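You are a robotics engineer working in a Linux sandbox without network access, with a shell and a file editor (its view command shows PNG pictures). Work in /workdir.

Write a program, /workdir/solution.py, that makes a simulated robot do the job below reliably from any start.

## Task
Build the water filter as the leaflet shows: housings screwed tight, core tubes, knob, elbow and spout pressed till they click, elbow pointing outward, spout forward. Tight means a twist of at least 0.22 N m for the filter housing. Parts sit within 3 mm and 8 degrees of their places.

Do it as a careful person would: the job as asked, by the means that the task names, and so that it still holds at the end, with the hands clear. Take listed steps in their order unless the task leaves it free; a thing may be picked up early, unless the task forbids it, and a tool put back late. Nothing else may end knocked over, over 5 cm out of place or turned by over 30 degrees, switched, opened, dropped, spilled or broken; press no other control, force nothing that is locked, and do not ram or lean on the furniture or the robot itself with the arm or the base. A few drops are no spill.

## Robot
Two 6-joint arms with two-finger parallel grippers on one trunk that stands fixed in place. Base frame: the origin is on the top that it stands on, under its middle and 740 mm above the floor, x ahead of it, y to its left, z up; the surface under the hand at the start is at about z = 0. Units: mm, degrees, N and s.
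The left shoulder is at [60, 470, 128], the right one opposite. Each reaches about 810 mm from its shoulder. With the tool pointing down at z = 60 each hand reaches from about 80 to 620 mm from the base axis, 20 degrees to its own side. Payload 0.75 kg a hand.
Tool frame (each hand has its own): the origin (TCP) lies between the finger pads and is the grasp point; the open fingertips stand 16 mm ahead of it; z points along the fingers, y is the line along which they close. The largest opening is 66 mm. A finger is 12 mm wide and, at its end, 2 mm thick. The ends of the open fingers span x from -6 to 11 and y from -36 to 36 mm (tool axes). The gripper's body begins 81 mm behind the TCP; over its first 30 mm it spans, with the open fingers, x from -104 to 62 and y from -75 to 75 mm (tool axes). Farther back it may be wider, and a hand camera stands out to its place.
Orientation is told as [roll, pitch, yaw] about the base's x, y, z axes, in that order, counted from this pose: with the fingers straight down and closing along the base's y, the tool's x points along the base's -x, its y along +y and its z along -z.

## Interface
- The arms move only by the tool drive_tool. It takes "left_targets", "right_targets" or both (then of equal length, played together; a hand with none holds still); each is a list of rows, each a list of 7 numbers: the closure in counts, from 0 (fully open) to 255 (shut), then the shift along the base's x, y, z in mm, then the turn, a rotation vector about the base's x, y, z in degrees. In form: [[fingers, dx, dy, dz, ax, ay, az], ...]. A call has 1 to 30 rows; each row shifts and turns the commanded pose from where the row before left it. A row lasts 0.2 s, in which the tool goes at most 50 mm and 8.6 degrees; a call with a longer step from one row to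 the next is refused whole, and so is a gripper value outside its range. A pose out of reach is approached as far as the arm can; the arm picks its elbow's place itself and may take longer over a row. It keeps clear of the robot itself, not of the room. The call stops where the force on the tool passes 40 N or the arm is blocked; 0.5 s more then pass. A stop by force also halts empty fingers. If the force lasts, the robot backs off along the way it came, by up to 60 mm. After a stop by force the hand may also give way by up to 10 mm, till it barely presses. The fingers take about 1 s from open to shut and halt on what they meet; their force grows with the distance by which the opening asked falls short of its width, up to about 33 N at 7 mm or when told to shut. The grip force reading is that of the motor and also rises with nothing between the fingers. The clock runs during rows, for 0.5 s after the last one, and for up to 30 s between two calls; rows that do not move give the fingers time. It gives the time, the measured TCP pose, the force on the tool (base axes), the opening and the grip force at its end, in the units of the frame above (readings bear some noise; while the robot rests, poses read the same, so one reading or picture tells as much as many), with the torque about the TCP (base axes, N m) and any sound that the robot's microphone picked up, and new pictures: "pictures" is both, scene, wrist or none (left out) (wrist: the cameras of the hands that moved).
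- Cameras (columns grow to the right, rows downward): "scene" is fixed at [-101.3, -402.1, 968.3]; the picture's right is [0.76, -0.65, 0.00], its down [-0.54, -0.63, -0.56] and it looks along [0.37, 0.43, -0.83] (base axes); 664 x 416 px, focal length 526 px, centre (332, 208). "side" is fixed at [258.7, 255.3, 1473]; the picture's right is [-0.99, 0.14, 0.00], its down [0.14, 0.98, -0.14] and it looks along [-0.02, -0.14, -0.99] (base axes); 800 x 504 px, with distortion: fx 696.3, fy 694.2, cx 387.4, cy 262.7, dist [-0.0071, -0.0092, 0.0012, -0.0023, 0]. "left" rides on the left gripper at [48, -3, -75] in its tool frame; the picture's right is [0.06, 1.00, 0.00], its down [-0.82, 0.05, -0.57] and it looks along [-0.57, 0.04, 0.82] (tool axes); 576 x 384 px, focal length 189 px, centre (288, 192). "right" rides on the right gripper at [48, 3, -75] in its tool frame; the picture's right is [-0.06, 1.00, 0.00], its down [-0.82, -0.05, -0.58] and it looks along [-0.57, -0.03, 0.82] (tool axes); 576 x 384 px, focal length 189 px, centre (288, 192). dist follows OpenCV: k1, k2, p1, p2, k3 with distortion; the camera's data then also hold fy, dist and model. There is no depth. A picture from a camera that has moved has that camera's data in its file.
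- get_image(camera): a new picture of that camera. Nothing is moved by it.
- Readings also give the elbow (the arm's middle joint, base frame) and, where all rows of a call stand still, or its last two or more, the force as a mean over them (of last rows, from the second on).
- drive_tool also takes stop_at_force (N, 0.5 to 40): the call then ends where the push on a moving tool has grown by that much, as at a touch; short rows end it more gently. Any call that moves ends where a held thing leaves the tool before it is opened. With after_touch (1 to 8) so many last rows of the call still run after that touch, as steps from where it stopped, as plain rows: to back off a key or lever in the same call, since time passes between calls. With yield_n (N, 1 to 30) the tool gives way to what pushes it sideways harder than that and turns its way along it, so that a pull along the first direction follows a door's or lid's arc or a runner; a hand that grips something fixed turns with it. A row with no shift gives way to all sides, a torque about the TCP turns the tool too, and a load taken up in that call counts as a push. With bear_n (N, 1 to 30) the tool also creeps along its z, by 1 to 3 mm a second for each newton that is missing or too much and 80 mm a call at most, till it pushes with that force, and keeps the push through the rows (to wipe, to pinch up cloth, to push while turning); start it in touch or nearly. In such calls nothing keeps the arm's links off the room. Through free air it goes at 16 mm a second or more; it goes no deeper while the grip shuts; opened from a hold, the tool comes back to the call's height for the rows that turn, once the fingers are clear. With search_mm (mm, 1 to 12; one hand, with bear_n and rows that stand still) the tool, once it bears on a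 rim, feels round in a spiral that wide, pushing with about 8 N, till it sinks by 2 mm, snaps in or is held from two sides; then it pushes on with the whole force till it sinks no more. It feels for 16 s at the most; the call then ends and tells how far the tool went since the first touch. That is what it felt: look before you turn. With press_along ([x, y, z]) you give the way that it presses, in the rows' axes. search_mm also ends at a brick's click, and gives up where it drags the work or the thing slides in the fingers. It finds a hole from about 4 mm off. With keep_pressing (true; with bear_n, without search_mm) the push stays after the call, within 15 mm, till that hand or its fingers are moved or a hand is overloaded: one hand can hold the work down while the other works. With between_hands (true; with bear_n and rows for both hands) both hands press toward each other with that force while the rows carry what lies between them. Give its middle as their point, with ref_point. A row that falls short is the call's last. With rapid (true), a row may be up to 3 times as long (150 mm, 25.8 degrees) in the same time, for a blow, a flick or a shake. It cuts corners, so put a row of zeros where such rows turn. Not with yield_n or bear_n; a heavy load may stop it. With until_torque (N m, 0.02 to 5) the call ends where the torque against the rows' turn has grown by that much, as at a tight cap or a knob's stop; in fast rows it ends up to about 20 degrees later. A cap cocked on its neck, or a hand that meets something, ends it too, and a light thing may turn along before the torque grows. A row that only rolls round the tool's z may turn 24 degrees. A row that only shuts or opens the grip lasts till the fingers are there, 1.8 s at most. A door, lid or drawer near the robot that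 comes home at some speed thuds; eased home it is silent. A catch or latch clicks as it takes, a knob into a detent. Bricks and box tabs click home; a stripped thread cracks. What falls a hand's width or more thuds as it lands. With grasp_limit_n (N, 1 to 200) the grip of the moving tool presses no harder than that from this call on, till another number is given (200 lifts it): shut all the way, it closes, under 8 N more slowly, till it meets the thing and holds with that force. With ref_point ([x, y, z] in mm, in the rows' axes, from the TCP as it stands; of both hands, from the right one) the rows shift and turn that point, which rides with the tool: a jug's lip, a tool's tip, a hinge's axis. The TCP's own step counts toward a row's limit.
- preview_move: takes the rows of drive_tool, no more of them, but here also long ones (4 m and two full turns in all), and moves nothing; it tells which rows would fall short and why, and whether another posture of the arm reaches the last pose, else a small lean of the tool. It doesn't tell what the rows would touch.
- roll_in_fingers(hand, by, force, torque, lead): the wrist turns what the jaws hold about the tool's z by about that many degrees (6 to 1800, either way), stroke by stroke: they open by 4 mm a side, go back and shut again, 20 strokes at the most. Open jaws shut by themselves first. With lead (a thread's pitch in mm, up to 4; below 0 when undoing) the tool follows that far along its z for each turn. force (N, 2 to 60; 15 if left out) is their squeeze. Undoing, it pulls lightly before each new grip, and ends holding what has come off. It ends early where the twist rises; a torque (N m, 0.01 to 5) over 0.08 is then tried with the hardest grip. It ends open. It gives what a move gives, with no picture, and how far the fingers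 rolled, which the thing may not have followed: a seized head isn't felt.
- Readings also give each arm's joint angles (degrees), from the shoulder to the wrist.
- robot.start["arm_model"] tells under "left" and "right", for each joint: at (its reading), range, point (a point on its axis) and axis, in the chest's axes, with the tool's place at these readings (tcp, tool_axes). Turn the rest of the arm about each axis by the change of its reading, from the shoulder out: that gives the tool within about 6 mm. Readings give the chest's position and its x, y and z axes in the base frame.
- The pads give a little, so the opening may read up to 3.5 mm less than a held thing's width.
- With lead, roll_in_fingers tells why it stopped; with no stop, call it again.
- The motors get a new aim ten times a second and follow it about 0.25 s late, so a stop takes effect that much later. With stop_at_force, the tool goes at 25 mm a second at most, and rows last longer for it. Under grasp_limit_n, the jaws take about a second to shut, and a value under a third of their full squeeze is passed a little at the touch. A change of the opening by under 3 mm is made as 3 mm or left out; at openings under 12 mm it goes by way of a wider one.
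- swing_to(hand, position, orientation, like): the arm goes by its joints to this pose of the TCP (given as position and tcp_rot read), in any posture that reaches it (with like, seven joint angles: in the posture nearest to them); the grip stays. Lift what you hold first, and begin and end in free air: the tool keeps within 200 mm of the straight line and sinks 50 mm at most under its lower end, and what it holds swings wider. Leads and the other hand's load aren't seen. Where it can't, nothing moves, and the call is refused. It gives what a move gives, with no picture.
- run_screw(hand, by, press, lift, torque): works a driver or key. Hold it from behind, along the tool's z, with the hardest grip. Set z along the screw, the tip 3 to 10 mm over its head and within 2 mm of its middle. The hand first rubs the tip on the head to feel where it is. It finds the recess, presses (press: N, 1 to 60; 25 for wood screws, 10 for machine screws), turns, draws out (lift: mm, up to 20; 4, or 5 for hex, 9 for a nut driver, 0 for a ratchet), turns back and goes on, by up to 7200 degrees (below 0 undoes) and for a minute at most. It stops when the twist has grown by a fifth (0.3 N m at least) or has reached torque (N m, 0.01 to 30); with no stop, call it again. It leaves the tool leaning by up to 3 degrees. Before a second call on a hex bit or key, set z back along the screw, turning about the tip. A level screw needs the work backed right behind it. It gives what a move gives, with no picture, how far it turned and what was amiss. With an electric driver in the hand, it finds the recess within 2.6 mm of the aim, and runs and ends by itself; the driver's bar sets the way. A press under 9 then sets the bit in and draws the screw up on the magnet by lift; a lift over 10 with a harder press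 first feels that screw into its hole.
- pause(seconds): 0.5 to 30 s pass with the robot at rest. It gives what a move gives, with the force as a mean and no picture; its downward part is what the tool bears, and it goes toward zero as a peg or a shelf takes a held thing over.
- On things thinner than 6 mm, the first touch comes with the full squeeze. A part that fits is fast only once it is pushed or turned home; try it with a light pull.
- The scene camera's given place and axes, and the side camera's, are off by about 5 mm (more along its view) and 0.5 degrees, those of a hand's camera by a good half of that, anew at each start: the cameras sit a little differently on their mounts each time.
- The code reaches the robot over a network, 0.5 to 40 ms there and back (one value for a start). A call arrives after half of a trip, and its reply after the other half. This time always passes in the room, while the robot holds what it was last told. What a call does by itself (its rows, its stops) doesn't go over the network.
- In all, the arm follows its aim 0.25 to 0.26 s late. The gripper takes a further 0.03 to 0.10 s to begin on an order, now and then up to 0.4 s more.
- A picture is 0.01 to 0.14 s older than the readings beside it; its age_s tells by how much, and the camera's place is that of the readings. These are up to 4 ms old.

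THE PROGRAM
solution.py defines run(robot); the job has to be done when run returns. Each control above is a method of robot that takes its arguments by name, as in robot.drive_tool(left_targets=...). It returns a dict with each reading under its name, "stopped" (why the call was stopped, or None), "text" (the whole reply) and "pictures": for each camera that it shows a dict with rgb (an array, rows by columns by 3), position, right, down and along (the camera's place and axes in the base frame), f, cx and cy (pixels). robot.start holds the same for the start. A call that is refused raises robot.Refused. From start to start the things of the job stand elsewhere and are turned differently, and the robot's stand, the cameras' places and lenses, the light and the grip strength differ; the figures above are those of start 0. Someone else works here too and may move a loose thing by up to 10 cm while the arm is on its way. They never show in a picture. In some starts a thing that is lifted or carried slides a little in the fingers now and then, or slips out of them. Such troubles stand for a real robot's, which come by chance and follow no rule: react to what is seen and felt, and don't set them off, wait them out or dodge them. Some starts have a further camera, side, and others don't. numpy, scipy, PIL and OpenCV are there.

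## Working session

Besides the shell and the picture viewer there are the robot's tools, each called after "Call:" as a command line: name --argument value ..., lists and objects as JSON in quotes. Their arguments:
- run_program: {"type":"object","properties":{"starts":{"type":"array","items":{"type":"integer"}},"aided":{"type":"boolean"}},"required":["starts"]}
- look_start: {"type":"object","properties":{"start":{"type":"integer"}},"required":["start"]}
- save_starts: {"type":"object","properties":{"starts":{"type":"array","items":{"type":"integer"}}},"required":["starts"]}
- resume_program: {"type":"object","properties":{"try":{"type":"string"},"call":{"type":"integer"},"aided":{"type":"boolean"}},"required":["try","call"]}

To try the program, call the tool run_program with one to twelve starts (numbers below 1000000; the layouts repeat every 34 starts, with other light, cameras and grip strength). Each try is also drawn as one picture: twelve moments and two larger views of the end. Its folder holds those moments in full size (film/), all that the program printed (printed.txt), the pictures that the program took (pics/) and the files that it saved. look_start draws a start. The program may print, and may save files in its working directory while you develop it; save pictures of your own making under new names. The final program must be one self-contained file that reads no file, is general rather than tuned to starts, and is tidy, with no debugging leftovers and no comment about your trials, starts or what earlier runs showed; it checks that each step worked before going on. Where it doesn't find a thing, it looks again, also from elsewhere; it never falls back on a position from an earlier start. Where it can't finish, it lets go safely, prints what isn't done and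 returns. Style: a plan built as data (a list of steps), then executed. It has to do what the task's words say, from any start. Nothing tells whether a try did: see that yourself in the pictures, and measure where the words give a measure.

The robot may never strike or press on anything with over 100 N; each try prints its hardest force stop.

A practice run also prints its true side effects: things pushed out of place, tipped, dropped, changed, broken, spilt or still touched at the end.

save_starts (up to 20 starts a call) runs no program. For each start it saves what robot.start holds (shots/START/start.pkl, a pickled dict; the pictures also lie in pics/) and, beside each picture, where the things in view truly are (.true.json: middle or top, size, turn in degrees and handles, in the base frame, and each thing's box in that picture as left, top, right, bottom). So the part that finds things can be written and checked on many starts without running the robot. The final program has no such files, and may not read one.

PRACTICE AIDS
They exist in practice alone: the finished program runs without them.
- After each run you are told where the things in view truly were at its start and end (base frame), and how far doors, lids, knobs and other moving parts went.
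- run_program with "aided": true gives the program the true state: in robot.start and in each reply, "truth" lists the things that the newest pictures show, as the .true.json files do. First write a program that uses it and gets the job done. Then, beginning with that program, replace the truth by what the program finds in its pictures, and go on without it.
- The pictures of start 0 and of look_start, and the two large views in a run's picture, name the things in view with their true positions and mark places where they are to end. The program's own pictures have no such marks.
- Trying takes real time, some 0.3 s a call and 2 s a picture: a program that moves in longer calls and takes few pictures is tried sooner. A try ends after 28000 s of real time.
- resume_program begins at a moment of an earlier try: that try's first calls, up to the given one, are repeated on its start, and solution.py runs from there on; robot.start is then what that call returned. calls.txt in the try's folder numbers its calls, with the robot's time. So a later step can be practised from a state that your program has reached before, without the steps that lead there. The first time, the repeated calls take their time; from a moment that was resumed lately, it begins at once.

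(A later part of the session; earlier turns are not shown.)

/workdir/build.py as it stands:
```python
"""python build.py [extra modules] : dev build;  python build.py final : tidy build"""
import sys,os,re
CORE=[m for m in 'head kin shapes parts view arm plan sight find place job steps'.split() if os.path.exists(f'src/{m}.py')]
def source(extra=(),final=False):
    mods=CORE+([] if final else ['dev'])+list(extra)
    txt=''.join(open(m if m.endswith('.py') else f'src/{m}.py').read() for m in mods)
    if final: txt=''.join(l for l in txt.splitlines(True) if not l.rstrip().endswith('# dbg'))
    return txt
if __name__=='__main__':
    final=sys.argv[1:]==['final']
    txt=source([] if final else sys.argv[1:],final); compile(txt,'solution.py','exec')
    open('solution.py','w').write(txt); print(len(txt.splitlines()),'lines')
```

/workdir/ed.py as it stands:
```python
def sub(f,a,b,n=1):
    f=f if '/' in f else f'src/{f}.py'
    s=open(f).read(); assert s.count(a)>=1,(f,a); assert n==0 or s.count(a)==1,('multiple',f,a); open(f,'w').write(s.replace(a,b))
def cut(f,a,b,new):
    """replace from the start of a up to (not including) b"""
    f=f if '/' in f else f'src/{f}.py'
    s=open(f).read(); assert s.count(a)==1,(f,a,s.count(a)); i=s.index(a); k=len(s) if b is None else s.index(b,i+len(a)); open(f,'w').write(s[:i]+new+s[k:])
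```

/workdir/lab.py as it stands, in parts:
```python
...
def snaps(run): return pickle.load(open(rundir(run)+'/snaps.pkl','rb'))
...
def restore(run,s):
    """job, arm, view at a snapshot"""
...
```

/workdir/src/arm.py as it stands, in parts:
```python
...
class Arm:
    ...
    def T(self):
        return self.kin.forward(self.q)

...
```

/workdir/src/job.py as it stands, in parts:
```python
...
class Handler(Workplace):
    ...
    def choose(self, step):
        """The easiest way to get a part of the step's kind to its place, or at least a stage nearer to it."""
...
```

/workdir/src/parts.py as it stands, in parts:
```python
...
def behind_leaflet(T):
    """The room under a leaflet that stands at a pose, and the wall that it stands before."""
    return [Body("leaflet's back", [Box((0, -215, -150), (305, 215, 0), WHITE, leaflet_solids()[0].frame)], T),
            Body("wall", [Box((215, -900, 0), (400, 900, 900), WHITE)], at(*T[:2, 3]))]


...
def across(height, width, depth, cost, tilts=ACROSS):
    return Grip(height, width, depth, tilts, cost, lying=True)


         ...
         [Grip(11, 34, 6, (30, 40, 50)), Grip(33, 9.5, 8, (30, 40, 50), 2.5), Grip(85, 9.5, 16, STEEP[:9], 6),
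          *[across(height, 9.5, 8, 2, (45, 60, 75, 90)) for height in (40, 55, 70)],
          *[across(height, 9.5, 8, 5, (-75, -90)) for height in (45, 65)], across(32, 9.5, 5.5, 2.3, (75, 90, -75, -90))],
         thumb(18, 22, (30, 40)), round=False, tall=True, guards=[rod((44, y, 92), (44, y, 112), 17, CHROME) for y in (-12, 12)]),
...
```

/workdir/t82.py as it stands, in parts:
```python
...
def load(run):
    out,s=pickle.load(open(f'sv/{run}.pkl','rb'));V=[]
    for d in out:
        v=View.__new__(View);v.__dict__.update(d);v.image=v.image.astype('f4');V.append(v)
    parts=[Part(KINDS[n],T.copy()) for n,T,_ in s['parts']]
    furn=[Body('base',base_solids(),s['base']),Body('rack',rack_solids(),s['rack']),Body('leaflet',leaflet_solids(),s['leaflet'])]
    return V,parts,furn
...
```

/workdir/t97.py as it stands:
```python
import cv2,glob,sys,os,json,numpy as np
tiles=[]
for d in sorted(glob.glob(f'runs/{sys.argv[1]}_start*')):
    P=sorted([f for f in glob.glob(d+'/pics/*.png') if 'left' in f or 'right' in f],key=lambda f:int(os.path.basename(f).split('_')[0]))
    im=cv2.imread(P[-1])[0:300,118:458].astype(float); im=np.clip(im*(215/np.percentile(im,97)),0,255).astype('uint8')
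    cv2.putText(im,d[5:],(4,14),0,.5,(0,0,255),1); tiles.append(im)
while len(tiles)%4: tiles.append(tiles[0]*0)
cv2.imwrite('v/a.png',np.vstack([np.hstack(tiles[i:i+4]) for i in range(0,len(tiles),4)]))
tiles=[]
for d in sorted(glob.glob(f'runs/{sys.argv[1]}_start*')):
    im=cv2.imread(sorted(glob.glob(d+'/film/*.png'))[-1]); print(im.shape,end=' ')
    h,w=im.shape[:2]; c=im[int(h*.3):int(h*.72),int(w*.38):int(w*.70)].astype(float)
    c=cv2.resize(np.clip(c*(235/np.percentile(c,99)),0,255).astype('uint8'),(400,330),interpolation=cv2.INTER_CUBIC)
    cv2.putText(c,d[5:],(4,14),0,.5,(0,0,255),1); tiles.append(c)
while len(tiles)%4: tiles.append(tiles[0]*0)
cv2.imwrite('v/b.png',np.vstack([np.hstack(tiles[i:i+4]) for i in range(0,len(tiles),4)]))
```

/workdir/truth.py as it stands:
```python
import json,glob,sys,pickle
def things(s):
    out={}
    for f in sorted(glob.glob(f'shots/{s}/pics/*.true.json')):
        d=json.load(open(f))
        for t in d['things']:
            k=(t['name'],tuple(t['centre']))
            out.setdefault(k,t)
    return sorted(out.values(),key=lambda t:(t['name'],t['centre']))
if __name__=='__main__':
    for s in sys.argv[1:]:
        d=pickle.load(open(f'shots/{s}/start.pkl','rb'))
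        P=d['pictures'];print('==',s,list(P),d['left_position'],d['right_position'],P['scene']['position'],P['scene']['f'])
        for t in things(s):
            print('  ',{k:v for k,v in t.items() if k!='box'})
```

```bash
cd /workdir && sed -n 30,80p lab.py; ls -t t1*.py | head -12; grep -l "choose(" t*.py | tail -5
```

```text
            if 'refused' in s.L[s.i][2]: raise s.Refused(s.L[s.i][2]['refused'])
            return s.get(s.i)
        return g
def rgb8(im,gain=150): return np.clip(np.nan_to_num(im[:,:,::-1])*gain,0,255).astype('uint8')
def zoom(v,p,r_mm,bodies=(),others=(),size=260,gain=140):
    p=np.array(p,float);uv=v.project(p);r=v.f/max(apply(inv(v.T),p)[2],20)*r_mm;k=size/2/r
    im=np.clip(cv2.warpAffine(v.image[:,:,::-1]*(0.6+.4*v.usable[...,None]).astype('f4'),np.array([[k,0,size/2-uv[0]*k],[0,k,size/2-uv[1]*k]]),(size,size),flags=cv2.INTER_CUBIC)*gain,0,255).astype('uint8')
    for b in bodies:
        e=Edges(v,b,[o for o in list(bodies)+list(others) if o is not b])
        if not len(e): continue
        e.match(b.T,1.5);ok=(e.weight>.2)&(abs(e.misses(b.T))<1.2)
        for q,o in zip((v.project(apply(b.T,e.points))-uv)*k+size/2,ok): cv2.circle(im,(int(q[0]*8),int(q[1]*8)),7,(0,255,0) if o else (0,0,255),-1,cv2.LINE_AA,3)
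    return im
def jobfor(s):
    j=Job(Replay(rundir(SURV[s])));S=Surroundings.__new__(Surroundings);P,j.base.T,j.rack.T,j.leaflet.T,S.__dict__=pickle.load(open(f"v/found{s}.pkl","rb"));j.surroundings=[S,*behind_leaflet(j.leaflet.T)];j.parts=[Part(KINDS[n],T) for n,T in P];return j
def surveyed(run):
    f=f'v/sv_{run}.pkl'
    j=Job(Replay(rundir(run)));V=j.survey()
    return j,V
SURV={0:'010_start0',6:'010_start6',10:'010_start10',13:'010_start13',18:'010_start18',23:'010_start23',27:'010_start27',30:'010_start30',2:'012_start2',9:'012_start9'}
def snaps(run): return pickle.load(open(rundir(run)+'/snaps.pkl','rb'))
_R={}
def restore(run,s):
    """job, arm, view at a snapshot"""
    if run not in _R: R=Replay(rundir(run));_R[run]=(R,Job(R))
    R,j=_R[run];j.white=s['white'];j.base.T,j.rack.T,j.leaflet.T=s['base'].copy(),s['rack'],s['leaflet']
    j.parts=[Part(KINDS[n],T.copy()) for n,T,_ in s['parts']]
    for p,(_,_,seat) in zip(j.parts,s['parts']): p.seat=seat
    for a,o,m,r in zip(j.arms,s['offset'],s['mount'],s['reply']): a.offset,a.mount,a.reply,a.part=o,m,r,None
    arm=next(a for a in j.arms if a.hand==s['hand'])
    if s['held']: k,g,arm.pinch,arm.carried=s['held'];arm.part=j.parts[k];arm.grip=Grip(**{f:g[f] for f in g if f in Grip.__dataclass_fields__})
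    n=max(i for i,c in R.files if c==arm.hand and i<=s['n']);arm.reply=R.get(n)
    return j,arm,j.view(arm.hand,arm.reply)
t121.py
t120.py
t106.py
t105.py
t104.py
t103.py
t102.py
t101.py
t100.py
t19.py
t18.py
t17.py
t11.py
t30.py
t36.py
t41.py
t9.py
```

```bash
cd /workdir && python - <<'E'
from ed import *
sub('parts','''          *[across(height, 9.5, 8, 2, (45, 60, 75, 90)) for height in (40, 55, 70)],
''','''          *[across(height, 9.5, 8, 2, (60, 75, 90)) for height in (40, 55, 70)], across(40, 9.5, 8, 9, (45,)),
''')
E
cat src/steps.py | tail -45; sed -n 125,200p src/plan.py; nproc
cat > t122.py <<'E'
exec(open('lab.py').read())
import multiprocessing as mp
def one(run):
    S=[s for s in snaps(run) if s['tag']=='confirm' and s['parts'][s['part']][0]=='spout' and s['parts'][s['part']][1][2,2]<0.6]
    if not S: return run,None
    j,arm,view=restore(run,S[0])
    try: s=pickle.load(open('v/found0.pkl','rb'))
    except Exception: pass
    j.surroundings=behind_leaflet(j.leaflet.T)
    j.permitted=lambda a,t: True
    step=[s for s in plan() if s.kind=='spout'][0] if 'plan' in globals() else [s for s in STEPS if s.kind=='spout'][0]
    out=[]
    for k in range(3):
        try: b=j.choose(step)
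        except Failure as e: out.append(str(e)); break
        g,t=b.part.kind.grasps.classes[b.grasp[0]]
        out.append(f'{b.arm.hand} {b.cost:.1f} {g.height}/{t}')
        b.arm.shunned.append(b.part.T@b.part.kind.grasps.tools[b.grasp])
    return run,out
runs=sys.argv[1:]
with mp.Pool(min(8,os.cpu_count())) as P:
    for r in P.imap(one,runs): print(*r,flush=True)
E
grep -n "^PLAN\|^STEPS\|^def " src/steps.py
```

```text
# ---------------------------------------------------------------- the plan

CARTRIDGES = {"sediment": "white cartridge", "carbon": "black cartridge", "mineral": "green cartridge"}

PLAN = [
    *[Step(f"{name} seal ring", "ring", boss, BOSS_TOP, 43.5, BASE_TOP) for name, boss in BOSSES.items()],
    *[Step(f"{name} core tube", "tube", boss, BOSS_TOP, 31, BASE_TOP, "click") for name, boss in BOSSES.items()],
    *[Step(f"{name} cartridge", CARTRIDGES[name], boss, TUBE_TOP, BOSS_TOP, BOSS_TOP) for name, boss in BOSSES.items()],
    *[Step(f"{name} top disc", "disc", boss, TUBE_TOP, 115, 115) for name, boss in BOSSES.items()],
    *[Step(f"{name} housing", "housing", boss, BOSS_TOP, 41.2, 33.5, "screw", over=TUBE_TOP) for name, boss in BOSSES.items()],
    Step("inlet strainer", "strainer", INLET, PORT_TOP, 51.5, BASE_TOP),
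    Step("check valve", "valve", OUTLET, PORT_TOP, 51.5, BASE_TOP),
    Step("knob", "knob", PIN, PIN_TOP, 32.5, BASE_TOP, "click"),
    Step("elbow", "elbow", INLET, PORT_TOP, 51.5, 49.5, "click", pointing=180.0),
    Step("spout", "spout", OUTLET, PORT_TOP, 51.5, 49.5, "click", pointing=-90.0),
]


def run(robot):
    job, to_do = Job(robot), list(PLAN)
    try:
        job.explore([step.kind for step in PLAN])
        while to_do:
            if job.skipping(to_do): continue  # dbg
            job.perform(to_do[0])
            to_do.pop(0)
    except Exception as trouble:
        print(traceback.format_exc()[-900:])  # dbg
        print(f"Stopped: {trouble}. Not done: {', '.join(step.what for step in to_do)}.")
    finally:
        job.leave()

@dataclass
class Transfer:
    """A way to take a part, and where to put it down first if it can't go straight to its place."""
    cost: float
    arm: Arm
    part: Part
    grasp: tuple
    stopover: np.ndarray


class Ways:
    """For each arm and grasp of a part: what it costs to take it, and to get it to its place from there on."""

    def __init__(self, arms, part, take, leave):
        self.arms, self.part, self.take = arms, part, take + part.kind.grasps.cost
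        self.leave, self.over, self.stopovers = self.leaving(leave), np.zeros(leave.shape, int), [None]

    def leaving(self, costs):
        """A round part may be left with any turn."""
        return np.broadcast_to(costs.min(2, keepdims=True), costs.shape) if self.part.kind.round else costs

    def widen(self, stopovers):
        """Also allow for putting the part down at one of these poses and taking it anew."""
        known = self.leave + self.part.kind.grasps.cost
        for T, costs in stopovers:
            onward = self.leaving(costs) + (costs + known).min() + 2
            self.over[onward < self.leave] = len(self.stopovers)
            self.leave = np.minimum(self.leave, onward)
            self.stopovers.append(T)

    def bar(self, transfer):
        self.take[(self.arms.index(transfer.arm), *transfer.grasp)] = np.inf

    def best(self):
        total = self.take + self.leave
        index = np.unravel_index(total.argmin(), total.shape)
        return Transfer(total[index], self.arms[index[0]], self.part, index[1:], self.stopovers[self.over[index]])


def part_spheres(part):
    """Spheres that cover a part, in its own frame."""
    spheres = []
    for solid in part.solids:
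        size = min(solid.radius, 9.0)
        for z in np.linspace(solid.z0, solid.z1, int((solid.z1 - solid.z0) / 14) + 2):
            ring = TURNS[::3, :3, 0] * (solid.radius - 0.5 * size) + z * EZ if solid.radius > 9 else [z * EZ]
            spheres += [(*p, 0.7 * size) for p in apply(solid.frame, ring)]
    return np.array(spheres)


def lowest(part, T):
    """The height of a part's lowest point at a pose."""
    return min(apply(T @ solid.frame, solid.outline(np.zeros(3), 4.0)[0])[:, 2].min() for solid in part.solids)


def lifted(arm, q, level):
    """The joint pose with the tool raised to a level:
    drawn in if the arm is too short, and leant if the wrist can't bend so far."""
    T = arm.kin.forward(q)
    if T[2, 3] >= level:
        return q
    T[2, 3] = level
    wrist = apply(T, (0, 0, -arm.kin.hand)) - arm.kin.shoulder
    T[:2, 3] += min(np.sqrt(max(LONGEST ** 2 - wrist[2] ** 2, 0)) - np.hypot(*wrist[:2]), 0) * unit(wrist[:2])
    return arm.within(arm.kin.inverse(T))


def between(arm, a, b, step=38.0):
    """Joint poses from a to b, at most a row apart."""
    shares = np.linspace(0, 1, 9)
    poses = [arm.kin.forward(a + (b - a) * s) for s in shares]
    steps = np.array([difference(B, A) for A, B in zip(poses, poses[1:])])
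    count = int(8 * max(np.linalg.norm(steps[:, :3], axis=1).max() / step, np.linalg.norm(steps[:, 3:], axis=1).max() / 7.6)) + 1
    return [a + (b - a) * k / count for k in range(1, count + 1)]

2
7:PLAN = [
21:def run(robot):
```

```bash
cd /workdir && sed -i "s/step=\[s for s in plan().*/step=PLAN[-1]/" t122.py && time OMP_NUM_THREADS=1 timeout 300 python t122.py 031_start102 025_start20 034_start136 028_start68 040_start170 038_start190 038_start172 038_start184 038_start189 038_start202 2>&1 | tail -20
```

```text
031_start102 ['left 16.7 40/60', 'left 18.9 40/90', 'left 19.1 32/-90']
025_start20 ['left 13.3 70/60', 'left 14.6 40/60', 'left 17.3 70/60']
034_start136 ['left 14.7 40/60', 'left 18.6 40/90', 'left 18.7 40/60']
028_start68 ['left 14.7 40/60', 'left 18.3 40/90', 'left 18.7 40/60']
040_start170 ['left 13.8 40/60', 'left 17.8 40/60', 'left 17.8 40/90']
038_start190 ['left 13.4 70/60', 'left 14.8 40/60', 'left 17.4 70/60']
038_start172 ['left 14.8 70/60', 'left 15.0 40/60', 'left 18.1 70/90']
038_start184 ['left 20.4 32/-90', 'left 24.4 32/-90', 'left 28.4 32/-90']
038_start189 ['right 18.7 40/90', 'right 19.7 32/-90', 'right 21.0 70/90']
038_start202 ['left 14.3 55/60', 'left 18.1 70/90', 'left 18.1 40/90']
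real	0m33.494s
user	1m3.656s
sys	0m0.109s
```

```bash
cd /workdir && cp solution.py old/final_042.py && python build.py final && python lint.py && diff old/final_042.py solution.py; grep -n -i "dbg\|trace(\|keep(\|pickle\|open(\|truth\|trial\|earlier\|layout\|TODO" solution.py; sed -n 1,30p solution.py; python -c "import ast;ast.parse(open('solution.py').read())" && python -c "import solution; print(len(solution.PLAN))"
```

```text
2584 lines
unused def run 2574
unused arg outline eye 223
unused arg gap within 1335
lines 2584 >120: 58 >130: 0 >140: 0 max 130
2472             print(f"The {step.what} does not show clearly in its place, but it is nowhere else.")
2582         print(f"Stopped: {trouble}. Not done: {', '.join(step.what for step in to_do)}.")
454c454
<           *[across(height, 9.5, 8, 2, (45, 60, 75, 90)) for height in (40, 55, 70)],
---
>           *[across(height, 9.5, 8, 2, (60, 75, 90)) for height in (40, 55, 70)], across(40, 9.5, 8, 9, (45,)),
1430:def stands_open(view, part):
1594:    def survey(self, earlier, scatter):
1599:        self.base.T = candidates(Overhead(fixed + earlier, step=5), self.base.moved(np.eye(4)), range(0, 360, 5), 1)[0][1]
2055:        if kind.lid and seen[2, 2] > 0.9 and stands_open(view, part.moved(seen)):
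"""Builds the water filter with two arms, guided by the hand cameras."""
import copy
import itertools
from contextlib import suppress
from dataclasses import dataclass, field

import cv2
import numpy as np
from scipy.spatial.transform import Rotation

# ---------------------------------------------------------------- geometry (mm and degrees)

HANDS = ("left", "right")
EX, EY, EZ = np.eye(3)
TOOL_DOWN = np.diag([-1.0, 1.0, -1.0])


def unit(v):
    v = np.asarray(v, float)
    return v / max(np.linalg.norm(v), 1e-12)


def rot(vector):
    """Rotation matrix of a rotation vector in radians."""
    x, y, z = vector
    angle = np.sqrt(x * x + y * y + z * z)
    if angle < 1e-12:
        return np.eye(3)
    k = np.array([[0, -z, y], [z, 0, -x], [-y, x, 0]]) / angle
    return np.eye(3) + np.sin(angle) * k + (1 - np.cos(angle)) * (k @ k)
20
```

Call:
run_program --starts '[238,272,234,235,237,239,252,257,259,260,265,270]'

```text
start 238: the program ran to its end; ended at 1415 s after 724 calls; force stops 0; side effects: none; picture: runs/043_start238/film.png
truly, at the start (base frame, mm): filter base middle [308.0, 10.0, 29.0], turned -90.0 degrees; seal ring middle [205.0, 358.0, 19.0], turned -80.0 degrees; white cartridge middle [268.0, -252.0, 35.0], turned 70.0 degrees; top disc middle [431.0, -78.0, 8.0], turned -8.0 degrees; seal ring middle [298.0, 375.0, 19.0], turned -80.0 degrees; black cartridge middle [478.0, -140.0, 35.0], turned 0.0 degrees; top disc middle [150.0, -1.0, 8.0], turned 37.0 degrees; seal ring middle [392.0, 391.0, 19.0], turned -80.0 degrees; green cartridge middle [189.0, -149.0, 35.0], turned 152.0 degrees; top disc middle [440.0, 6.0, 8.0], turned 3.0 degrees; inlet strainer middle [451.0, -393.0, 9.0], turned -61.0 degrees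; check valve middle [485.0, -49.0, 9.0], turned 33.0 degrees; core tube middle [205.0, 269.0, 62.0], turned -80.0 degrees; filter housing middle [71.0, -149.0, 28.0], turned -92.0 degrees; core tube middle [260.0, 279.0, 62.0], turned -80.0 degrees; filter housing middle [376.0, -306.0, 28.0], turned -26.0 degrees
truly, at the end (base frame, mm): filter base middle [309.0, 12.0, 29.0], turned -90.0 degrees; seal ring middle [327.0, -72.0, 31.0], turned 0.0 degrees; white cartridge middle [327.0, 97.0, 79.0], turned 57.0 degrees; top disc middle [327.0, 12.0, 122.0], turned 10.0 degrees; seal ring middle [327.0, 97.0, 31.0], turned -149.0 degrees; black cartridge middle [326.0, 12.0, 79.0], turned 16.0 degrees; top disc middle [327.0, 97.0, 122.0], turned 53.0 degrees; seal ring middle [326.0, 12.0, 31.0], turned -120.0 degrees; green cartridge middle [327.0, -73.0, 79.0], turned 137.0 degrees; top disc middle [327.0, -73.0, 122.0], turned 31.0 degrees; inlet strainer middle [325.0, 155.0, 37.0], turned -21.0 degrees; check valve middle [328.0, -131.0, 37.0], turned 63.0 degrees; core tube middle [327.0, 12.0, 82.0], turned -90.0 degrees; filter housing middle [327.0, -73.0, 91.0], turned -12.0 degrees; core tube middle [327.0, -73.0, 82.0], turned -74.0 degrees; filter housing middle [326.0, 97.0, 91.0], turned -67.0 degrees

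start 272: the program ran to its end; ended at 1614 s after 775 calls; force stops 0; side effects: none; picture: runs/043_start272/film.png
truly, at the start (base frame, mm): filter base middle [308.0, 10.0, 29.0], turned -90.0 degrees; seal ring middle [205.0, 358.0, 19.0], turned -80.0 degrees; white cartridge middle [268.0, -252.0, 35.0], turned 70.0 degrees; top disc middle [431.0, -78.0, 8.0], turned -8.0 degrees; seal ring middle [298.0, 375.0, 19.0], turned -80.0 degrees; black cartridge middle [478.0, -140.0, 35.0], turned 0.0 degrees; top disc middle [150.0, -1.0, 8.0], turned 37.0 degrees; seal ring middle [392.0, 392.0, 19.0], turned -80.0 degrees; green cartridge middle [189.0, -149.0, 35.0], turned 152.0 degrees; top disc middle [440.0, 6.0, 8.0], turned 3.0 degrees; inlet strainer middle [451.0, -393.0, 9.0], turned -61.0 degrees; check valve middle [485.0, -48.0, 9.0], turned 33.0 degrees; core tube middle [205.0, 270.0, 62.0], turned -80.0 degrees; filter housing middle [71.0, -149.0, 28.0], turned -92.0 degrees; core tube middle [259.0, 279.0, 62.0], turned -80.0 degrees; filter housing middle [376.0, -305.0, 28.0], turned -26.0 degrees
truly, at the end (base frame, mm): filter base middle [308.0, 8.0, 29.0], turned -90.0 degrees; seal ring middle [326.0, -77.0, 31.0], turned -13.0 degrees; white cartridge middle [326.0, 94.0, 79.0], turned 55.0 degrees; top disc middle [326.0, 8.0, 122.0], turned 17.0 degrees; seal ring middle [326.0, 93.0, 31.0], turned -149.0 degrees; black cartridge middle [326.0, 8.0, 79.0], turned 15.0 degrees; top disc middle [326.0, 94.0, 122.0], turned 52.0 degrees; seal ring middle [326.0, 10.0, 31.0], turned -135.0 degrees; green cartridge middle [326.0, -76.0, 79.0], turned 137.0 degrees; top disc middle [326.0, -77.0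, 122.0], turned 31.0 degrees; check valve middle [327.0, -135.0, 37.0], turned 73.0 degrees; filter housing middle [326.0, -77.0, 91.0], turned 6.0 degrees; filter housing middle [326.0, 93.0, 91.0], turned -70.0 degrees; filter housing middle [326.0, 8.0, 91.0], turned -8.0 degrees; inlet elbow middle [325.0, 159.0, 62.0], turned -91.0 degrees; spout middle [310.0, -135.0, 109.0], turned -90.0 degrees

start 234: the program ran to its end; ended at 1437 s after 777 calls; force stops 0; side effects: none; picture: runs/043_start234/film.png
truly, at the start (base frame, mm): filter base middle [256.0, 26.0, 29.0], turned 89.0 degrees; seal ring middle [267.0, 341.0, 19.0], turned -82.0 degrees; white cartridge middle [403.0, -77.0, 35.0], turned 49.0 degrees; top disc middle [446.0, 102.0, 8.0], turned 83.0 degrees; seal ring middle [361.0, 355.0, 19.0], turned -82.0 degrees; black cartridge middle [232.0, -385.0, 35.0], turned -88.0 degrees; top disc middle [410.0, -179.0, 8.0], turned 178.0 degrees; seal ring middle [455.0, 368.0, 19.0], turned -82.0 degrees; green cartridge middle [88.0, -100.0, 35.0], turned 76.0 degrees; top disc middle [384.0, 75.0, 8.0], turned 90.0 degrees; inlet strainer middle [462.0, 170.0, 9.0], turned 19.0 degrees; check valve middle [322.0, -367.0, 9.0], turned -19.0 degrees; core tube middle [264.0, 253.0, 62.0], turned -82.0 degrees; filter housing middle [304.0, -211.0, 28.0], turned -119.0 degrees; core tube middle [319.0, 261.0, 62.0], turned -82.0 degrees; filter housing middle [363.0, -308.0, 58.0], turned -90.0 degrees
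truly, at the end (base frame, mm): filter base middle [255.0, 25.0, 29.0], turned 89.0 degrees; seal ring middle [236.0, -60.0, 31.0], turned -60.0 degrees; white cartridge middle [237.0, -59.0, 79.0], turned 78.0 degrees; top disc middle [238.0, 25.0, 122.0], turned 68.0 degrees; seal ring middle [239.0, 111.0, 31.0], turned -150.0 degrees; black cartridge middle [237.0, 25.0, 79.0], turned -119.0 degrees; top disc middle [237.0, -60.0, 122.0], turned -152.0 degrees; seal ring middle [238.0, 26.0, 31.0], turned -150.0 degrees; green cartridge middle [238.0, 111.0, 79.0], turned 105.0 degrees; top disc middle [239.0, 110.0, 122.0], turned 73.0 degrees; inlet strainer middle [235.0, -118.0, 37.0], turned -162.0 degrees; check valve middle [239.0, 168.0, 37.0], turned 92.0 degrees; core tube middle [236.0, -60.0, 82.0], turned -108.0 degrees; filter housing middle [239.0, 110.0, 91.0], turned -128.0 degrees; core tube middle [237.0, 25.0, 82.0], turned -119.0 degrees; filter housing middle [236.0, -60.0, 91.0], turned -53.0 degrees

start 235: the program ran to its end; ended at 1339 s after 705 calls; force stops 0; side effects: none; picture: runs/043_start235/film.png
truly, at the start (base frame, mm): filter base middle [308.0, 122.0, 29.0], turned -91.0 degrees; seal ring middle [261.0, 444.0, 19.0], turned -89.0 degrees; white cartridge middle [226.0, -184.0, 35.0], turned 70.0 degrees; top disc middle [189.0, 270.0, 8.0], turned -177.0 degrees; seal ring middle [356.0, 446.0, 19.0], turned -89.0 degrees; black cartridge middle [130.0, -199.0, 35.0], turned -26.0 degrees; top disc middle [460.0, 121.0, 8.0], turned 28.0 degrees; seal ring middle [451.0, 447.0, 19.0], turned -89.0 degrees; green cartridge middle [250.0, -104.0, 35.0], turned -156.0 degrees; top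 disc middle [467.0, 37.0, 8.0], turned -157.0 degrees; inlet strainer middle [208.0, 7.0, 9.0], turned -130.0 degrees; check valve middle [496.0, -238.0, 9.0], turned 69.0 degrees; core tube middle [248.0, 357.0, 62.0], turned -89.0 degrees; filter housing middle [113.0, 79.0, 28.0], turned 120.0 degrees; core tube middle [303.0, 358.0, 62.0], turned -89.0 degrees; filter housing middle [348.0, -257.0, 28.0], turned 111.0 degrees
truly, at the end (base frame, mm): filter base middle [307.0, 123.0, 29.0], turned -91.0 degrees; seal ring middle [327.0, 208.0, 31.0], turned -136.0 degrees; white cartridge middle [327.0, 206.0, 79.0], turned 97.0 degrees; top disc middle [327.0, 207.0, 122.0], turned -164.0 degrees; seal ring middle [324.0, 38.0, 31.0], turned -151.0 degrees; black cartridge middle [325.0, 121.0, 79.0], turned 18.0 degrees; top disc middle [325.0, 122.0, 122.0], turned 26.0 degrees; seal ring middle [325.0, 123.0, 31.0], turned -152.0 degrees; green cartridge middle [324.0, 37.0, 79.0], turned -141.0 degrees; top disc middle [323.0, 37.0, 122.0], turned -173.0 degrees; inlet strainer middle [328.0, 265.0, 37.0], turned -156.0 degrees; check valve middle [322.0, -20.0, 37.0], turned 101.0 degrees; core tube middle [327.0, 207.0, 82.0], turned -107.0 degrees; filter housing middle [325.0, 122.0, 91.0], turned -83.0 degrees; core tube middle [325.0, 122.0, 82.0], turned -106.0 degrees; filter housing middle [327.0, 207.0, 91.0], turned -146.0 degrees

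start 237: the program ran to its end; ended at 1507 s after 731 calls; force stops 0; side effects: none; picture: runs/043_start237/film.png
truly, at the start (base frame, mm): filter base middle [306.0, -22.0, 29.0], turned -89.0 degrees; seal ring middle [263.0, 309.0, 19.0], turned -90.0 degrees; white cartridge middle [179.0, 87.0, 35.0], turned 23.0 degrees; top disc middle [187.0, 448.0, 8.0], turned 99.0 degrees; seal ring middle [358.0, 309.0, 19.0], turned -90.0 degrees; black cartridge middle [488.0, -212.0, 35.0], turned -161.0 degrees; top disc middle [376.0, 469.0, 8.0], turned -108.0 degrees; seal ring middle [453.0, 309.0, 19.0], turned -90.0 degrees; green cartridge middle [159.0, -173.0, 35.0], turned -54.0 degrees; top disc middle [425.0, -89.0, 8.0], turned -126.0 degrees; inlet strainer middle [420.0, -34.0, 9.0], turned -74.0 degrees; check valve middle [504.0, 12.0, 9.0], turned -157.0 degrees; core tube middle [248.0, 222.0, 62.0], turned -90.0 degrees; filter housing middle [338.0, -321.0, 28.0], turned 25.0 degrees; core tube middle [303.0, 222.0, 62.0], turned -90.0 degrees; filter housing middle [130.0, -324.0, 28.0], turned 134.0 degrees
truly, at the end (base frame, mm): filter base middle [306.0, -23.0, 29.0], turned -89.0 degrees; seal ring middle [323.0, -22.0, 30.0], turned -44.0 degrees; white cartridge middle [324.0, 62.0, 79.0], turned 39.0 degrees; top disc middle [325.0, -108.0, 122.0], turned -112.0 degrees; black cartridge middle [325.0, -22.0, 79.0], turned -130.0 degrees; top disc middle [323.0, 62.0, 122.0], turned -170.0 degrees; seal ring middle [325.0, -108.0, 30.0], turned -120.0 degrees; green cartridge middle [325.0, -107.0, 79.0], turned -69.0 degrees; top disc middle [325.0, -22.0, 122.0], turned 25.0 degrees; check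 valve middle [326.0, -165.0, 37.0], turned -139.0 degrees; filter housing middle [324.0, -22.0, 91.0], turned -21.0 degrees; filter housing middle [323.0, 63.0, 91.0], turned -159.0 degrees; filter housing middle [325.0, -107.0, 91.0], turned -40.0 degrees; inlet elbow middle [322.0, 129.0, 62.0], turned -89.0 degrees; spout middle [309.0, -166.0, 109.0], turned -89.0 degrees; flow knob middle [267.0, 120.0, 38.0], turned -48.0 degrees

start 239: the program ran to its end; ended at 1381 s after 739 calls; force stops 0; side effects: none; picture: runs/043_start239/film.png
truly, at the start (base frame, mm): filter base middle [322.0, 69.0, 29.0], turned -85.0 degrees; seal ring middle [234.0, 398.0, 19.0], turned -82.0 degrees; white cartridge middle [178.0, 39.0, 35.0], turned 36.0 degrees; top disc middle [112.0, 156.0, 8.0], turned -80.0 degrees; seal ring middle [328.0, 411.0, 19.0], turned -82.0 degrees; black cartridge middle [292.0, -140.0, 35.0], turned 172.0 degrees; top disc middle [475.0, 92.0, 8.0], turned -173.0 degrees; seal ring middle [422.0, 423.0, 19.0], turned -82.0 degrees; green cartridge middle [102.0, 23.0, 35.0], turned -105.0 degrees; top disc middle [472.0, -21.0, 8.0], turned -135.0 degrees; inlet strainer middle [217.0, -66.0, 9.0], turned -86.0 degrees; check valve middle [426.0, -84.0, 9.0], turned -67.0 degrees; core tube middle [231.0, 310.0, 62.0], turned -82.0 degrees; filter housing middle [141.0, -204.0, 28.0], turned -177.0 degrees; core tube middle [286.0, 317.0, 62.0], turned -82.0 degrees; filter housing middle [357.0, -229.0, 28.0], turned 88.0 degrees
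truly, at the end (base frame, mm): filter base middle [323.0, 69.0, 29.0], turned -84.0 degrees; seal ring middle [349.0, -14.0, 31.0], turned -4.0 degrees; white cartridge middle [332.0, 156.0, 79.0], turned 57.0 degrees; top disc middle [340.0, 71.0, 122.0], turned -59.0 degrees; seal ring middle [341.0, 72.0, 31.0], turned -147.0 degrees; black cartridge middle [340.0, 72.0, 79.0], turned -166.0 degrees; top disc middle [332.0, 156.0, 122.0], turned 178.0 degrees; seal ring middle [332.0, 156.0, 31.0], turned -145.0 degrees; green cartridge middle [349.0, -14.0, 79.0], turned 155.0 degrees; top disc middle [349.0, -14.0, 122.0], turned -128.0 degrees; inlet strainer middle [326.0, 213.0, 37.0], turned -80.0 degrees; check valve middle [354.0, -72.0, 37.0], turned 19.0 degrees; core tube middle [349.0, -14.0, 82.0], turned -100.0 degrees; filter housing middle [332.0, 155.0, 91.0], turned -92.0 degrees; core tube middle [341.0, 71.0, 82.0], turned -99.0 degrees; filter housing middle [341.0, 71.0, 91.0], turned -18.0 degrees

start 252: the program ran to its end; ended at 1400 s after 703 calls; force stops 0; side effects: none; picture: runs/043_start252/film.png
truly, at the start (base frame, mm): filter base middle [325.0, -19.0, 29.0], turned -87.0 degrees; seal ring middle [281.0, 355.0, 19.0], turned -92.0 degrees; white cartridge middle [468.0, -168.0, 35.0], turned 139.0 degrees; top disc middle [151.0, 22.0, 8.0], turned 122.0 degrees; seal ring middle [376.0, 352.0, 19.0], turned -92.0 degrees; black cartridge middle [146.0, -51.0, 35.0], turned 91.0 degrees; top disc middle [175.0, 176.0, 8.0], turned 138.0 degrees; seal ring middle [471.0, 349.0, 19.0], turned -92.0 degrees; green cartridge middle [555.0, -359.0, 35.0], turned -82.0 degrees; top disc middle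 [442.0, -31.0, 8.0], turned -128.0 degrees; inlet strainer middle [408.0, -390.0, 9.0], turned 90.0 degrees; check valve middle [179.0, -233.0, 9.0], turned -100.0 degrees; core tube middle [264.0, 269.0, 62.0], turned -92.0 degrees; filter housing middle [98.0, -229.0, 28.0], turned 116.0 degrees; core tube middle [319.0, 267.0, 62.0], turned -92.0 degrees; filter housing middle [319.0, -265.0, 28.0], turned -18.0 degrees
truly, at the end (base frame, mm): filter base middle [323.0, -22.0, 29.0], turned -86.0 degrees; seal ring middle [336.0, 63.0, 31.0], turned -147.0 degrees; white cartridge middle [336.0, 63.0, 79.0], turned 142.0 degrees; top disc middle [336.0, 63.0, 122.0], turned 131.0 degrees; seal ring middle [341.0, -22.0, 31.0], turned -12.0 degrees; black cartridge middle [341.0, -21.0, 79.0], turned 80.0 degrees; top disc middle [341.0, -22.0, 122.0], turned 157.0 degrees; seal ring middle [347.0, -106.0, 31.0], turned 122.0 degrees; green cartridge middle [347.0, -106.0, 79.0], turned -47.0 degrees; top disc middle [347.0, -106.0, 122.0], turned -107.0 degrees; inlet strainer middle [332.0, 122.0, 37.0], turned 101.0 degrees; check valve middle [350.0, -165.0, 37.0], turned -83.0 degrees; core tube middle [341.0, -21.0, 82.0], turned -100.0 degrees; filter housing middle [347.0, -106.0, 91.0], turned 27.0 degrees; core tube middle [347.0, -106.0, 82.0], turned -134.0 degrees; filter housing middle [341.0, -21.0, 91.0], turned -143.0 degrees

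start 257: the program ran to its end; ended at 1401 s after 746 calls; force stops 0; side effects: none; picture: runs/043_start257/film.png
truly, at the start (base frame, mm): filter base middle [308.0, 10.0, 29.0], turned -90.0 degrees; seal ring middle [193.0, 314.0, 19.0], turned -90.0 degrees; white cartridge middle [346.0, -224.0, 35.0], turned 81.0 degrees; top disc middle [366.0, 468.0, 8.0], turned -73.0 degrees; seal ring middle [288.0, 314.0, 19.0], turned -90.0 degrees; black cartridge middle [203.0, -216.0, 35.0], turned -40.0 degrees; top disc middle [426.0, 87.0, 8.0], turned -104.0 degrees; seal ring middle [383.0, 313.0, 19.0], turned -90.0 degrees; green cartridge middle [451.0, -371.0, 35.0], turned 147.0 degrees; top disc middle [438.0, 0.0, 8.0], turned -72.0 degrees; inlet strainer middle [149.0, -128.0, 9.0], turned -94.0 degrees; check valve middle [138.0, -29.0, 9.0], turned 173.0 degrees; core tube middle [177.0, 228.0, 62.0], turned -90.0 degrees; filter housing middle [252.0, -354.0, 58.0], turned -107.0 degrees; core tube middle [232.0, 227.0, 62.0], turned -90.0 degrees; filter housing middle [70.0, -207.0, 28.0], turned -162.0 degrees
truly, at the end (base frame, mm): filter base middle [308.0, 10.0, 29.0], turned -90.0 degrees; seal ring middle [326.0, 11.0, 31.0], turned -89.0 degrees; white cartridge middle [326.0, 96.0, 79.0], turned 126.0 degrees; top disc middle [326.0, 10.0, 122.0], turned -134.0 degrees; seal ring middle [327.0, 95.0, 31.0], turned -135.0 degrees; black cartridge middle [326.0, 11.0, 79.0], turned -42.0 degrees; top disc middle [326.0, 95.0, 122.0], turned -120.0 degrees; seal ring middle [326.0, -76.0, 31.0], turned -114.0 degrees; green cartridge middle [326.0, -75.0, 79.0], turned -168.0 degrees; top disc middle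 [326.0, -76.0, 122.0], turned -74.0 degrees; inlet strainer middle [326.0, 153.0, 37.0], turned -77.0 degrees; check valve middle [326.0, -133.0, 37.0], turned 175.0 degrees; core tube middle [326.0, 10.0, 82.0], turned -105.0 degrees; filter housing middle [326.0, 95.0, 91.0], turned -69.0 degrees; core tube middle [326.0, -75.0, 82.0], turned -71.0 degrees; filter housing middle [326.0, 10.0, 91.0], turned 53.0 degrees

start 259: the program ran to its end; ended at 1361 s after 705 calls; force stops 0; side effects: none; picture: runs/043_start259/film.png
truly, at the start (base frame, mm): filter base middle [254.0, 21.0, 29.0], turned -90.0 degrees; seal ring middle [228.0, 332.0, 19.0], turned -90.0 degrees; white cartridge middle [51.0, -76.0, 35.0], turned 9.0 degrees; top disc middle [468.0, 430.0, 8.0], turned -163.0 degrees; seal ring middle [323.0, 332.0, 19.0], turned -90.0 degrees; black cartridge middle [210.0, -227.0, 35.0], turned -87.0 degrees; top disc middle [511.0, 311.0, 8.0], turned 164.0 degrees; seal ring middle [418.0, 332.0, 19.0], turned -90.0 degrees; green cartridge middle [395.0, -296.0, 35.0], turned -108.0 degrees; top disc middle [364.0, -22.0, 8.0], turned -105.0 degrees; inlet strainer middle [455.0, -277.0, 9.0], turned 143.0 degrees; check valve middle [220.0, -306.0, 9.0], turned 7.0 degrees; core tube middle [213.0, 245.0, 62.0], turned -90.0 degrees; filter housing middle [83.0, -292.0, 28.0], turned 62.0 degrees; core tube middle [268.0, 245.0, 62.0], turned -90.0 degrees; filter housing middle [402.0, -146.0, 28.0], turned 67.0 degrees
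truly, at the end (base frame, mm): filter base middle [255.0, 22.0, 29.0], turned -90.0 degrees; seal ring middle [273.0, 106.0, 31.0], turned -151.0 degrees; white cartridge middle [273.0, 108.0, 79.0], turned 39.0 degrees; top disc middle [272.0, 21.0, 122.0], turned -148.0 degrees; seal ring middle [272.0, 22.0, 31.0], turned -149.0 degrees; black cartridge middle [272.0, 21.0, 79.0], turned -88.0 degrees; top disc middle [273.0, 107.0, 122.0], turned 118.0 degrees; seal ring middle [273.0, -64.0, 31.0], turned -61.0 degrees; green cartridge middle [272.0, -62.0, 79.0], turned -76.0 degrees; top disc middle [272.0, -63.0, 122.0], turned -46.0 degrees; inlet strainer middle [273.0, 165.0, 37.0], turned -142.0 degrees; check valve middle [272.0, -121.0, 37.0], turned 40.0 degrees; filter housing middle [273.0, 22.0, 91.0], turned -115.0 degrees; filter housing middle [272.0, -63.0, 91.0], turned 125.0 degrees; filter housing middle [273.0, 107.0, 91.0], turned -122.0 degrees; inlet elbow middle [273.0, 173.0, 62.0], turned -91.0 degrees

start 260: the program ran to its end; ended at 1409 s after 723 calls; force stops 0; side effects: none; picture: runs/043_start260/film.png
truly, at the start (base frame, mm): filter base middle [308.0, 10.0, 29.0], turned -90.0 degrees; seal ring middle [271.0, 322.0, 19.0], turned -89.0 degrees; white cartridge middle [459.0, -28.0, 35.0], turned 47.0 degrees; top disc middle [145.0, 121.0, 8.0], turned 89.0 degrees; seal ring middle [366.0, 323.0, 19.0], turned -89.0 degrees; black cartridge middle [132.0, -66.0, 35.0], turned -113.0 degrees; top disc middle [420.0, 142.0, 8.0], turned -123.0 degrees; seal ring middle [461.0, 324.0, 19.0], turned -89.0 degrees; green cartridge middle [140.0, 35.0, 35.0], turned -99.0 degrees; top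 disc middle [546.0, 333.0, 8.0], turned 0.0 degrees; inlet strainer middle [444.0, -154.0, 9.0], turned 15.0 degrees; check valve middle [213.0, 88.0, 9.0], turned 89.0 degrees; core tube middle [257.0, 235.0, 62.0], turned -89.0 degrees; filter housing middle [327.0, -215.0, 28.0], turned 178.0 degrees; core tube middle [312.0, 236.0, 62.0], turned -89.0 degrees; filter housing middle [196.0, -78.0, 28.0], turned 106.0 degrees
truly, at the end (base frame, mm): filter base middle [307.0, 12.0, 29.0], turned -89.0 degrees; seal ring middle [325.0, 11.0, 31.0], turned -108.0 degrees; white cartridge middle [325.0, 97.0, 79.0], turned 46.0 degrees; top disc middle [325.0, 12.0, 122.0], turned 104.0 degrees; seal ring middle [324.0, 97.0, 31.0], turned -150.0 degrees; black cartridge middle [325.0, 11.0, 79.0], turned -68.0 degrees; top disc middle [327.0, -73.0, 122.0], turned -105.0 degrees; seal ring middle [327.0, -74.0, 31.0], turned -117.0 degrees; green cartridge middle [327.0, -73.0, 79.0], turned -114.0 degrees; top disc middle [324.0, 97.0, 122.0], turned -45.0 degrees; inlet strainer middle [324.0, 155.0, 37.0], turned 51.0 degrees; check valve middle [327.0, -131.0, 37.0], turned 120.0 degrees; core tube middle [325.0, 12.0, 82.0], turned -134.0 degrees; filter housing middle [326.0, -73.0, 91.0], turned 70.0 degrees; core tube middle [326.0, -73.0, 82.0], turned -91.0 degrees; filter housing middle [324.0, 97.0, 91.0], turned -96.0 degrees

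start 265: the program ran to its end; ended at 1410 s after 778 calls; force stops 1, the hardest at 40 N; side effects: none; picture: runs/043_start265/film.png
truly, at the start (base frame, mm): filter base middle [354.0, 26.0, 29.0], turned -90.0 degrees; seal ring middle [278.0, 332.0, 19.0], turned -90.0 degrees; white cartridge middle [562.0, -287.0, 35.0], turned -179.0 degrees; top disc middle [223.0, 449.0, 8.0], turned -44.0 degrees; seal ring middle [373.0, 332.0, 19.0], turned -90.0 degrees; black cartridge middle [132.0, -136.0, 35.0], turned -22.0 degrees; top disc middle [485.0, 143.0, 8.0], turned -15.0 degrees; seal ring middle [468.0, 332.0, 19.0], turned -90.0 degrees; green cartridge middle [503.0, -328.0, 35.0], turned -1.0 degrees; top disc middle [185.0, 21.0, 8.0], turned 164.0 degrees; inlet strainer middle [195.0, -35.0, 9.0], turned -123.0 degrees; check valve middle [389.0, -251.0, 9.0], turned -64.0 degrees; core tube middle [263.0, 245.0, 62.0], turned -90.0 degrees; filter housing middle [240.0, -374.0, 28.0], turned 135.0 degrees; core tube middle [318.0, 245.0, 62.0], turned -90.0 degrees; filter housing middle [432.0, -314.0, 58.0], turned -69.0 degrees
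truly, at the end (base frame, mm): filter base middle [355.0, 26.0, 29.0], turned -90.0 degrees; seal ring middle [373.0, 112.0, 31.0], turned -134.0 degrees; white cartridge middle [373.0, 112.0, 79.0], turned 121.0 degrees; top disc middle [373.0, -59.0, 122.0], turned 105.0 degrees; seal ring middle [372.0, 27.0, 31.0], turned -59.0 degrees; black cartridge middle [372.0, 27.0, 79.0], turned -8.0 degrees; top disc middle [372.0, 27.0, 122.0], turned -50.0 degrees; seal ring middle [372.0, -59.0, 31.0], turned -16.0 degrees; green cartridge middle [374.0, -59.0, 79.0], turned -61.0 degrees; top disc middle [372.0, 112.0, 122.0], turned -167.0 degrees; inlet strainer middle [372.0, 169.0, 37.0], turned -129.0 degrees; check valve middle [373.0, -117.0, 37.0], turned -26.0 degrees; core tube middle [373.0, 26.0, 82.0], turned -105.0 degrees; filter housing middle [373.0, -59.0, 91.0], turned -8.0 degrees; core tube middle [373.0, -59.0, 82.0], turned -90.0 degrees; filter housing middle [372.0, 111.0, 91.0], turned -107.0 degrees

start 270: the program ran to its end; ended at 1415 s after 731 calls; force stops 0; side effects: none; picture: runs/043_start270/film.png
truly, at the start (base frame, mm): filter base middle [308.0, 10.0, 29.0], turned -90.0 degrees; seal ring middle [278.0, 332.0, 19.0], turned -90.0 degrees; white cartridge middle [256.0, -299.0, 35.0], turned 46.0 degrees; top disc middle [419.0, 172.0, 8.0], turned 1.0 degrees; seal ring middle [373.0, 332.0, 19.0], turned -90.0 degrees; black cartridge middle [571.0, -315.0, 35.0], turned -155.0 degrees; top disc middle [479.0, 39.0, 8.0], turned -109.0 degrees; seal ring middle [468.0, 332.0, 19.0], turned -90.0 degrees; green cartridge middle [484.0, -47.0, 35.0], turned 144.0 degrees; top disc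 middle [180.0, -42.0, 8.0], turned -100.0 degrees; inlet strainer middle [213.0, -224.0, 9.0], turned 132.0 degrees; check valve middle [184.0, -141.0, 9.0], turned -86.0 degrees; core tube middle [263.0, 245.0, 62.0], turned -90.0 degrees; filter housing middle [345.0, -218.0, 28.0], turned -10.0 degrees; core tube middle [318.0, 245.0, 62.0], turned -90.0 degrees; filter housing middle [363.0, -308.0, 58.0], turned -90.0 degrees
truly, at the end (base frame, mm): filter base middle [308.0, 12.0, 29.0], turned -90.0 degrees; seal ring middle [326.0, 12.0, 31.0], turned -105.0 degrees; white cartridge middle [325.0, 97.0, 79.0], turned -133.0 degrees; top disc middle [325.0, 12.0, 122.0], turned -14.0 degrees; seal ring middle [326.0, -74.0, 31.0], turned -119.0 degrees; black cartridge middle [326.0, 12.0, 79.0], turned -108.0 degrees; top disc middle [326.0, -73.0, 122.0], turned -123.0 degrees; seal ring middle [325.0, 96.0, 31.0], turned -152.0 degrees; green cartridge middle [326.0, -73.0, 79.0], turned 160.0 degrees; top disc middle [325.0, 96.0, 122.0], turned -83.0 degrees; inlet strainer middle [325.0, 154.0, 37.0], turned 146.0 degrees; check valve middle [327.0, -132.0, 37.0], turned -87.0 degrees; core tube middle [326.0, 12.0, 82.0], turned -116.0 degrees; filter housing middle [326.0, 12.0, 91.0], turned -156.0 degrees; core tube middle [326.0, -73.0, 82.0], turned -91.0 degrees; filter housing middle [325.0, 97.0, 91.0], turned -48.0 degrees
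```

```bash
cd /workdir && for d in runs/043_*; do echo $d: $(cat $d/printed.txt) $(cmp $d/solution.py solution.py && echo same) scene_pics=$(ls $d/pics | grep -c "scene.png"); done; python t97.py 043 >/dev/null; python - <<'E'
import cv2,glob,numpy as np
t=[]
for d in sorted(glob.glob('runs/043_start*')):
    im=cv2.imread(d+'/film.png')[600:1000,0:640]; im=np.clip(im.astype(float)*1.15,0,255).astype('uint8')
    cv2.putText(im,d[5:],(4,16),0,.6,(0,0,255),2); t.append(im)
cv2.imwrite('v/c.png',np.vstack([np.hstack(t[i:i+3]) for i in range(0,12,3)]))
E
```

```text
runs/043_start234: same scene_pics=2
runs/043_start235: same scene_pics=2
runs/043_start237: same scene_pics=3
runs/043_start238: same scene_pics=2
runs/043_start239: same scene_pics=2
runs/043_start252: same scene_pics=2
runs/043_start257: same scene_pics=2
runs/043_start259: same scene_pics=3
runs/043_start260: same scene_pics=2
runs/043_start265: same scene_pics=2
runs/043_start270: same scene_pics=2
runs/043_start272: same scene_pics=4
```

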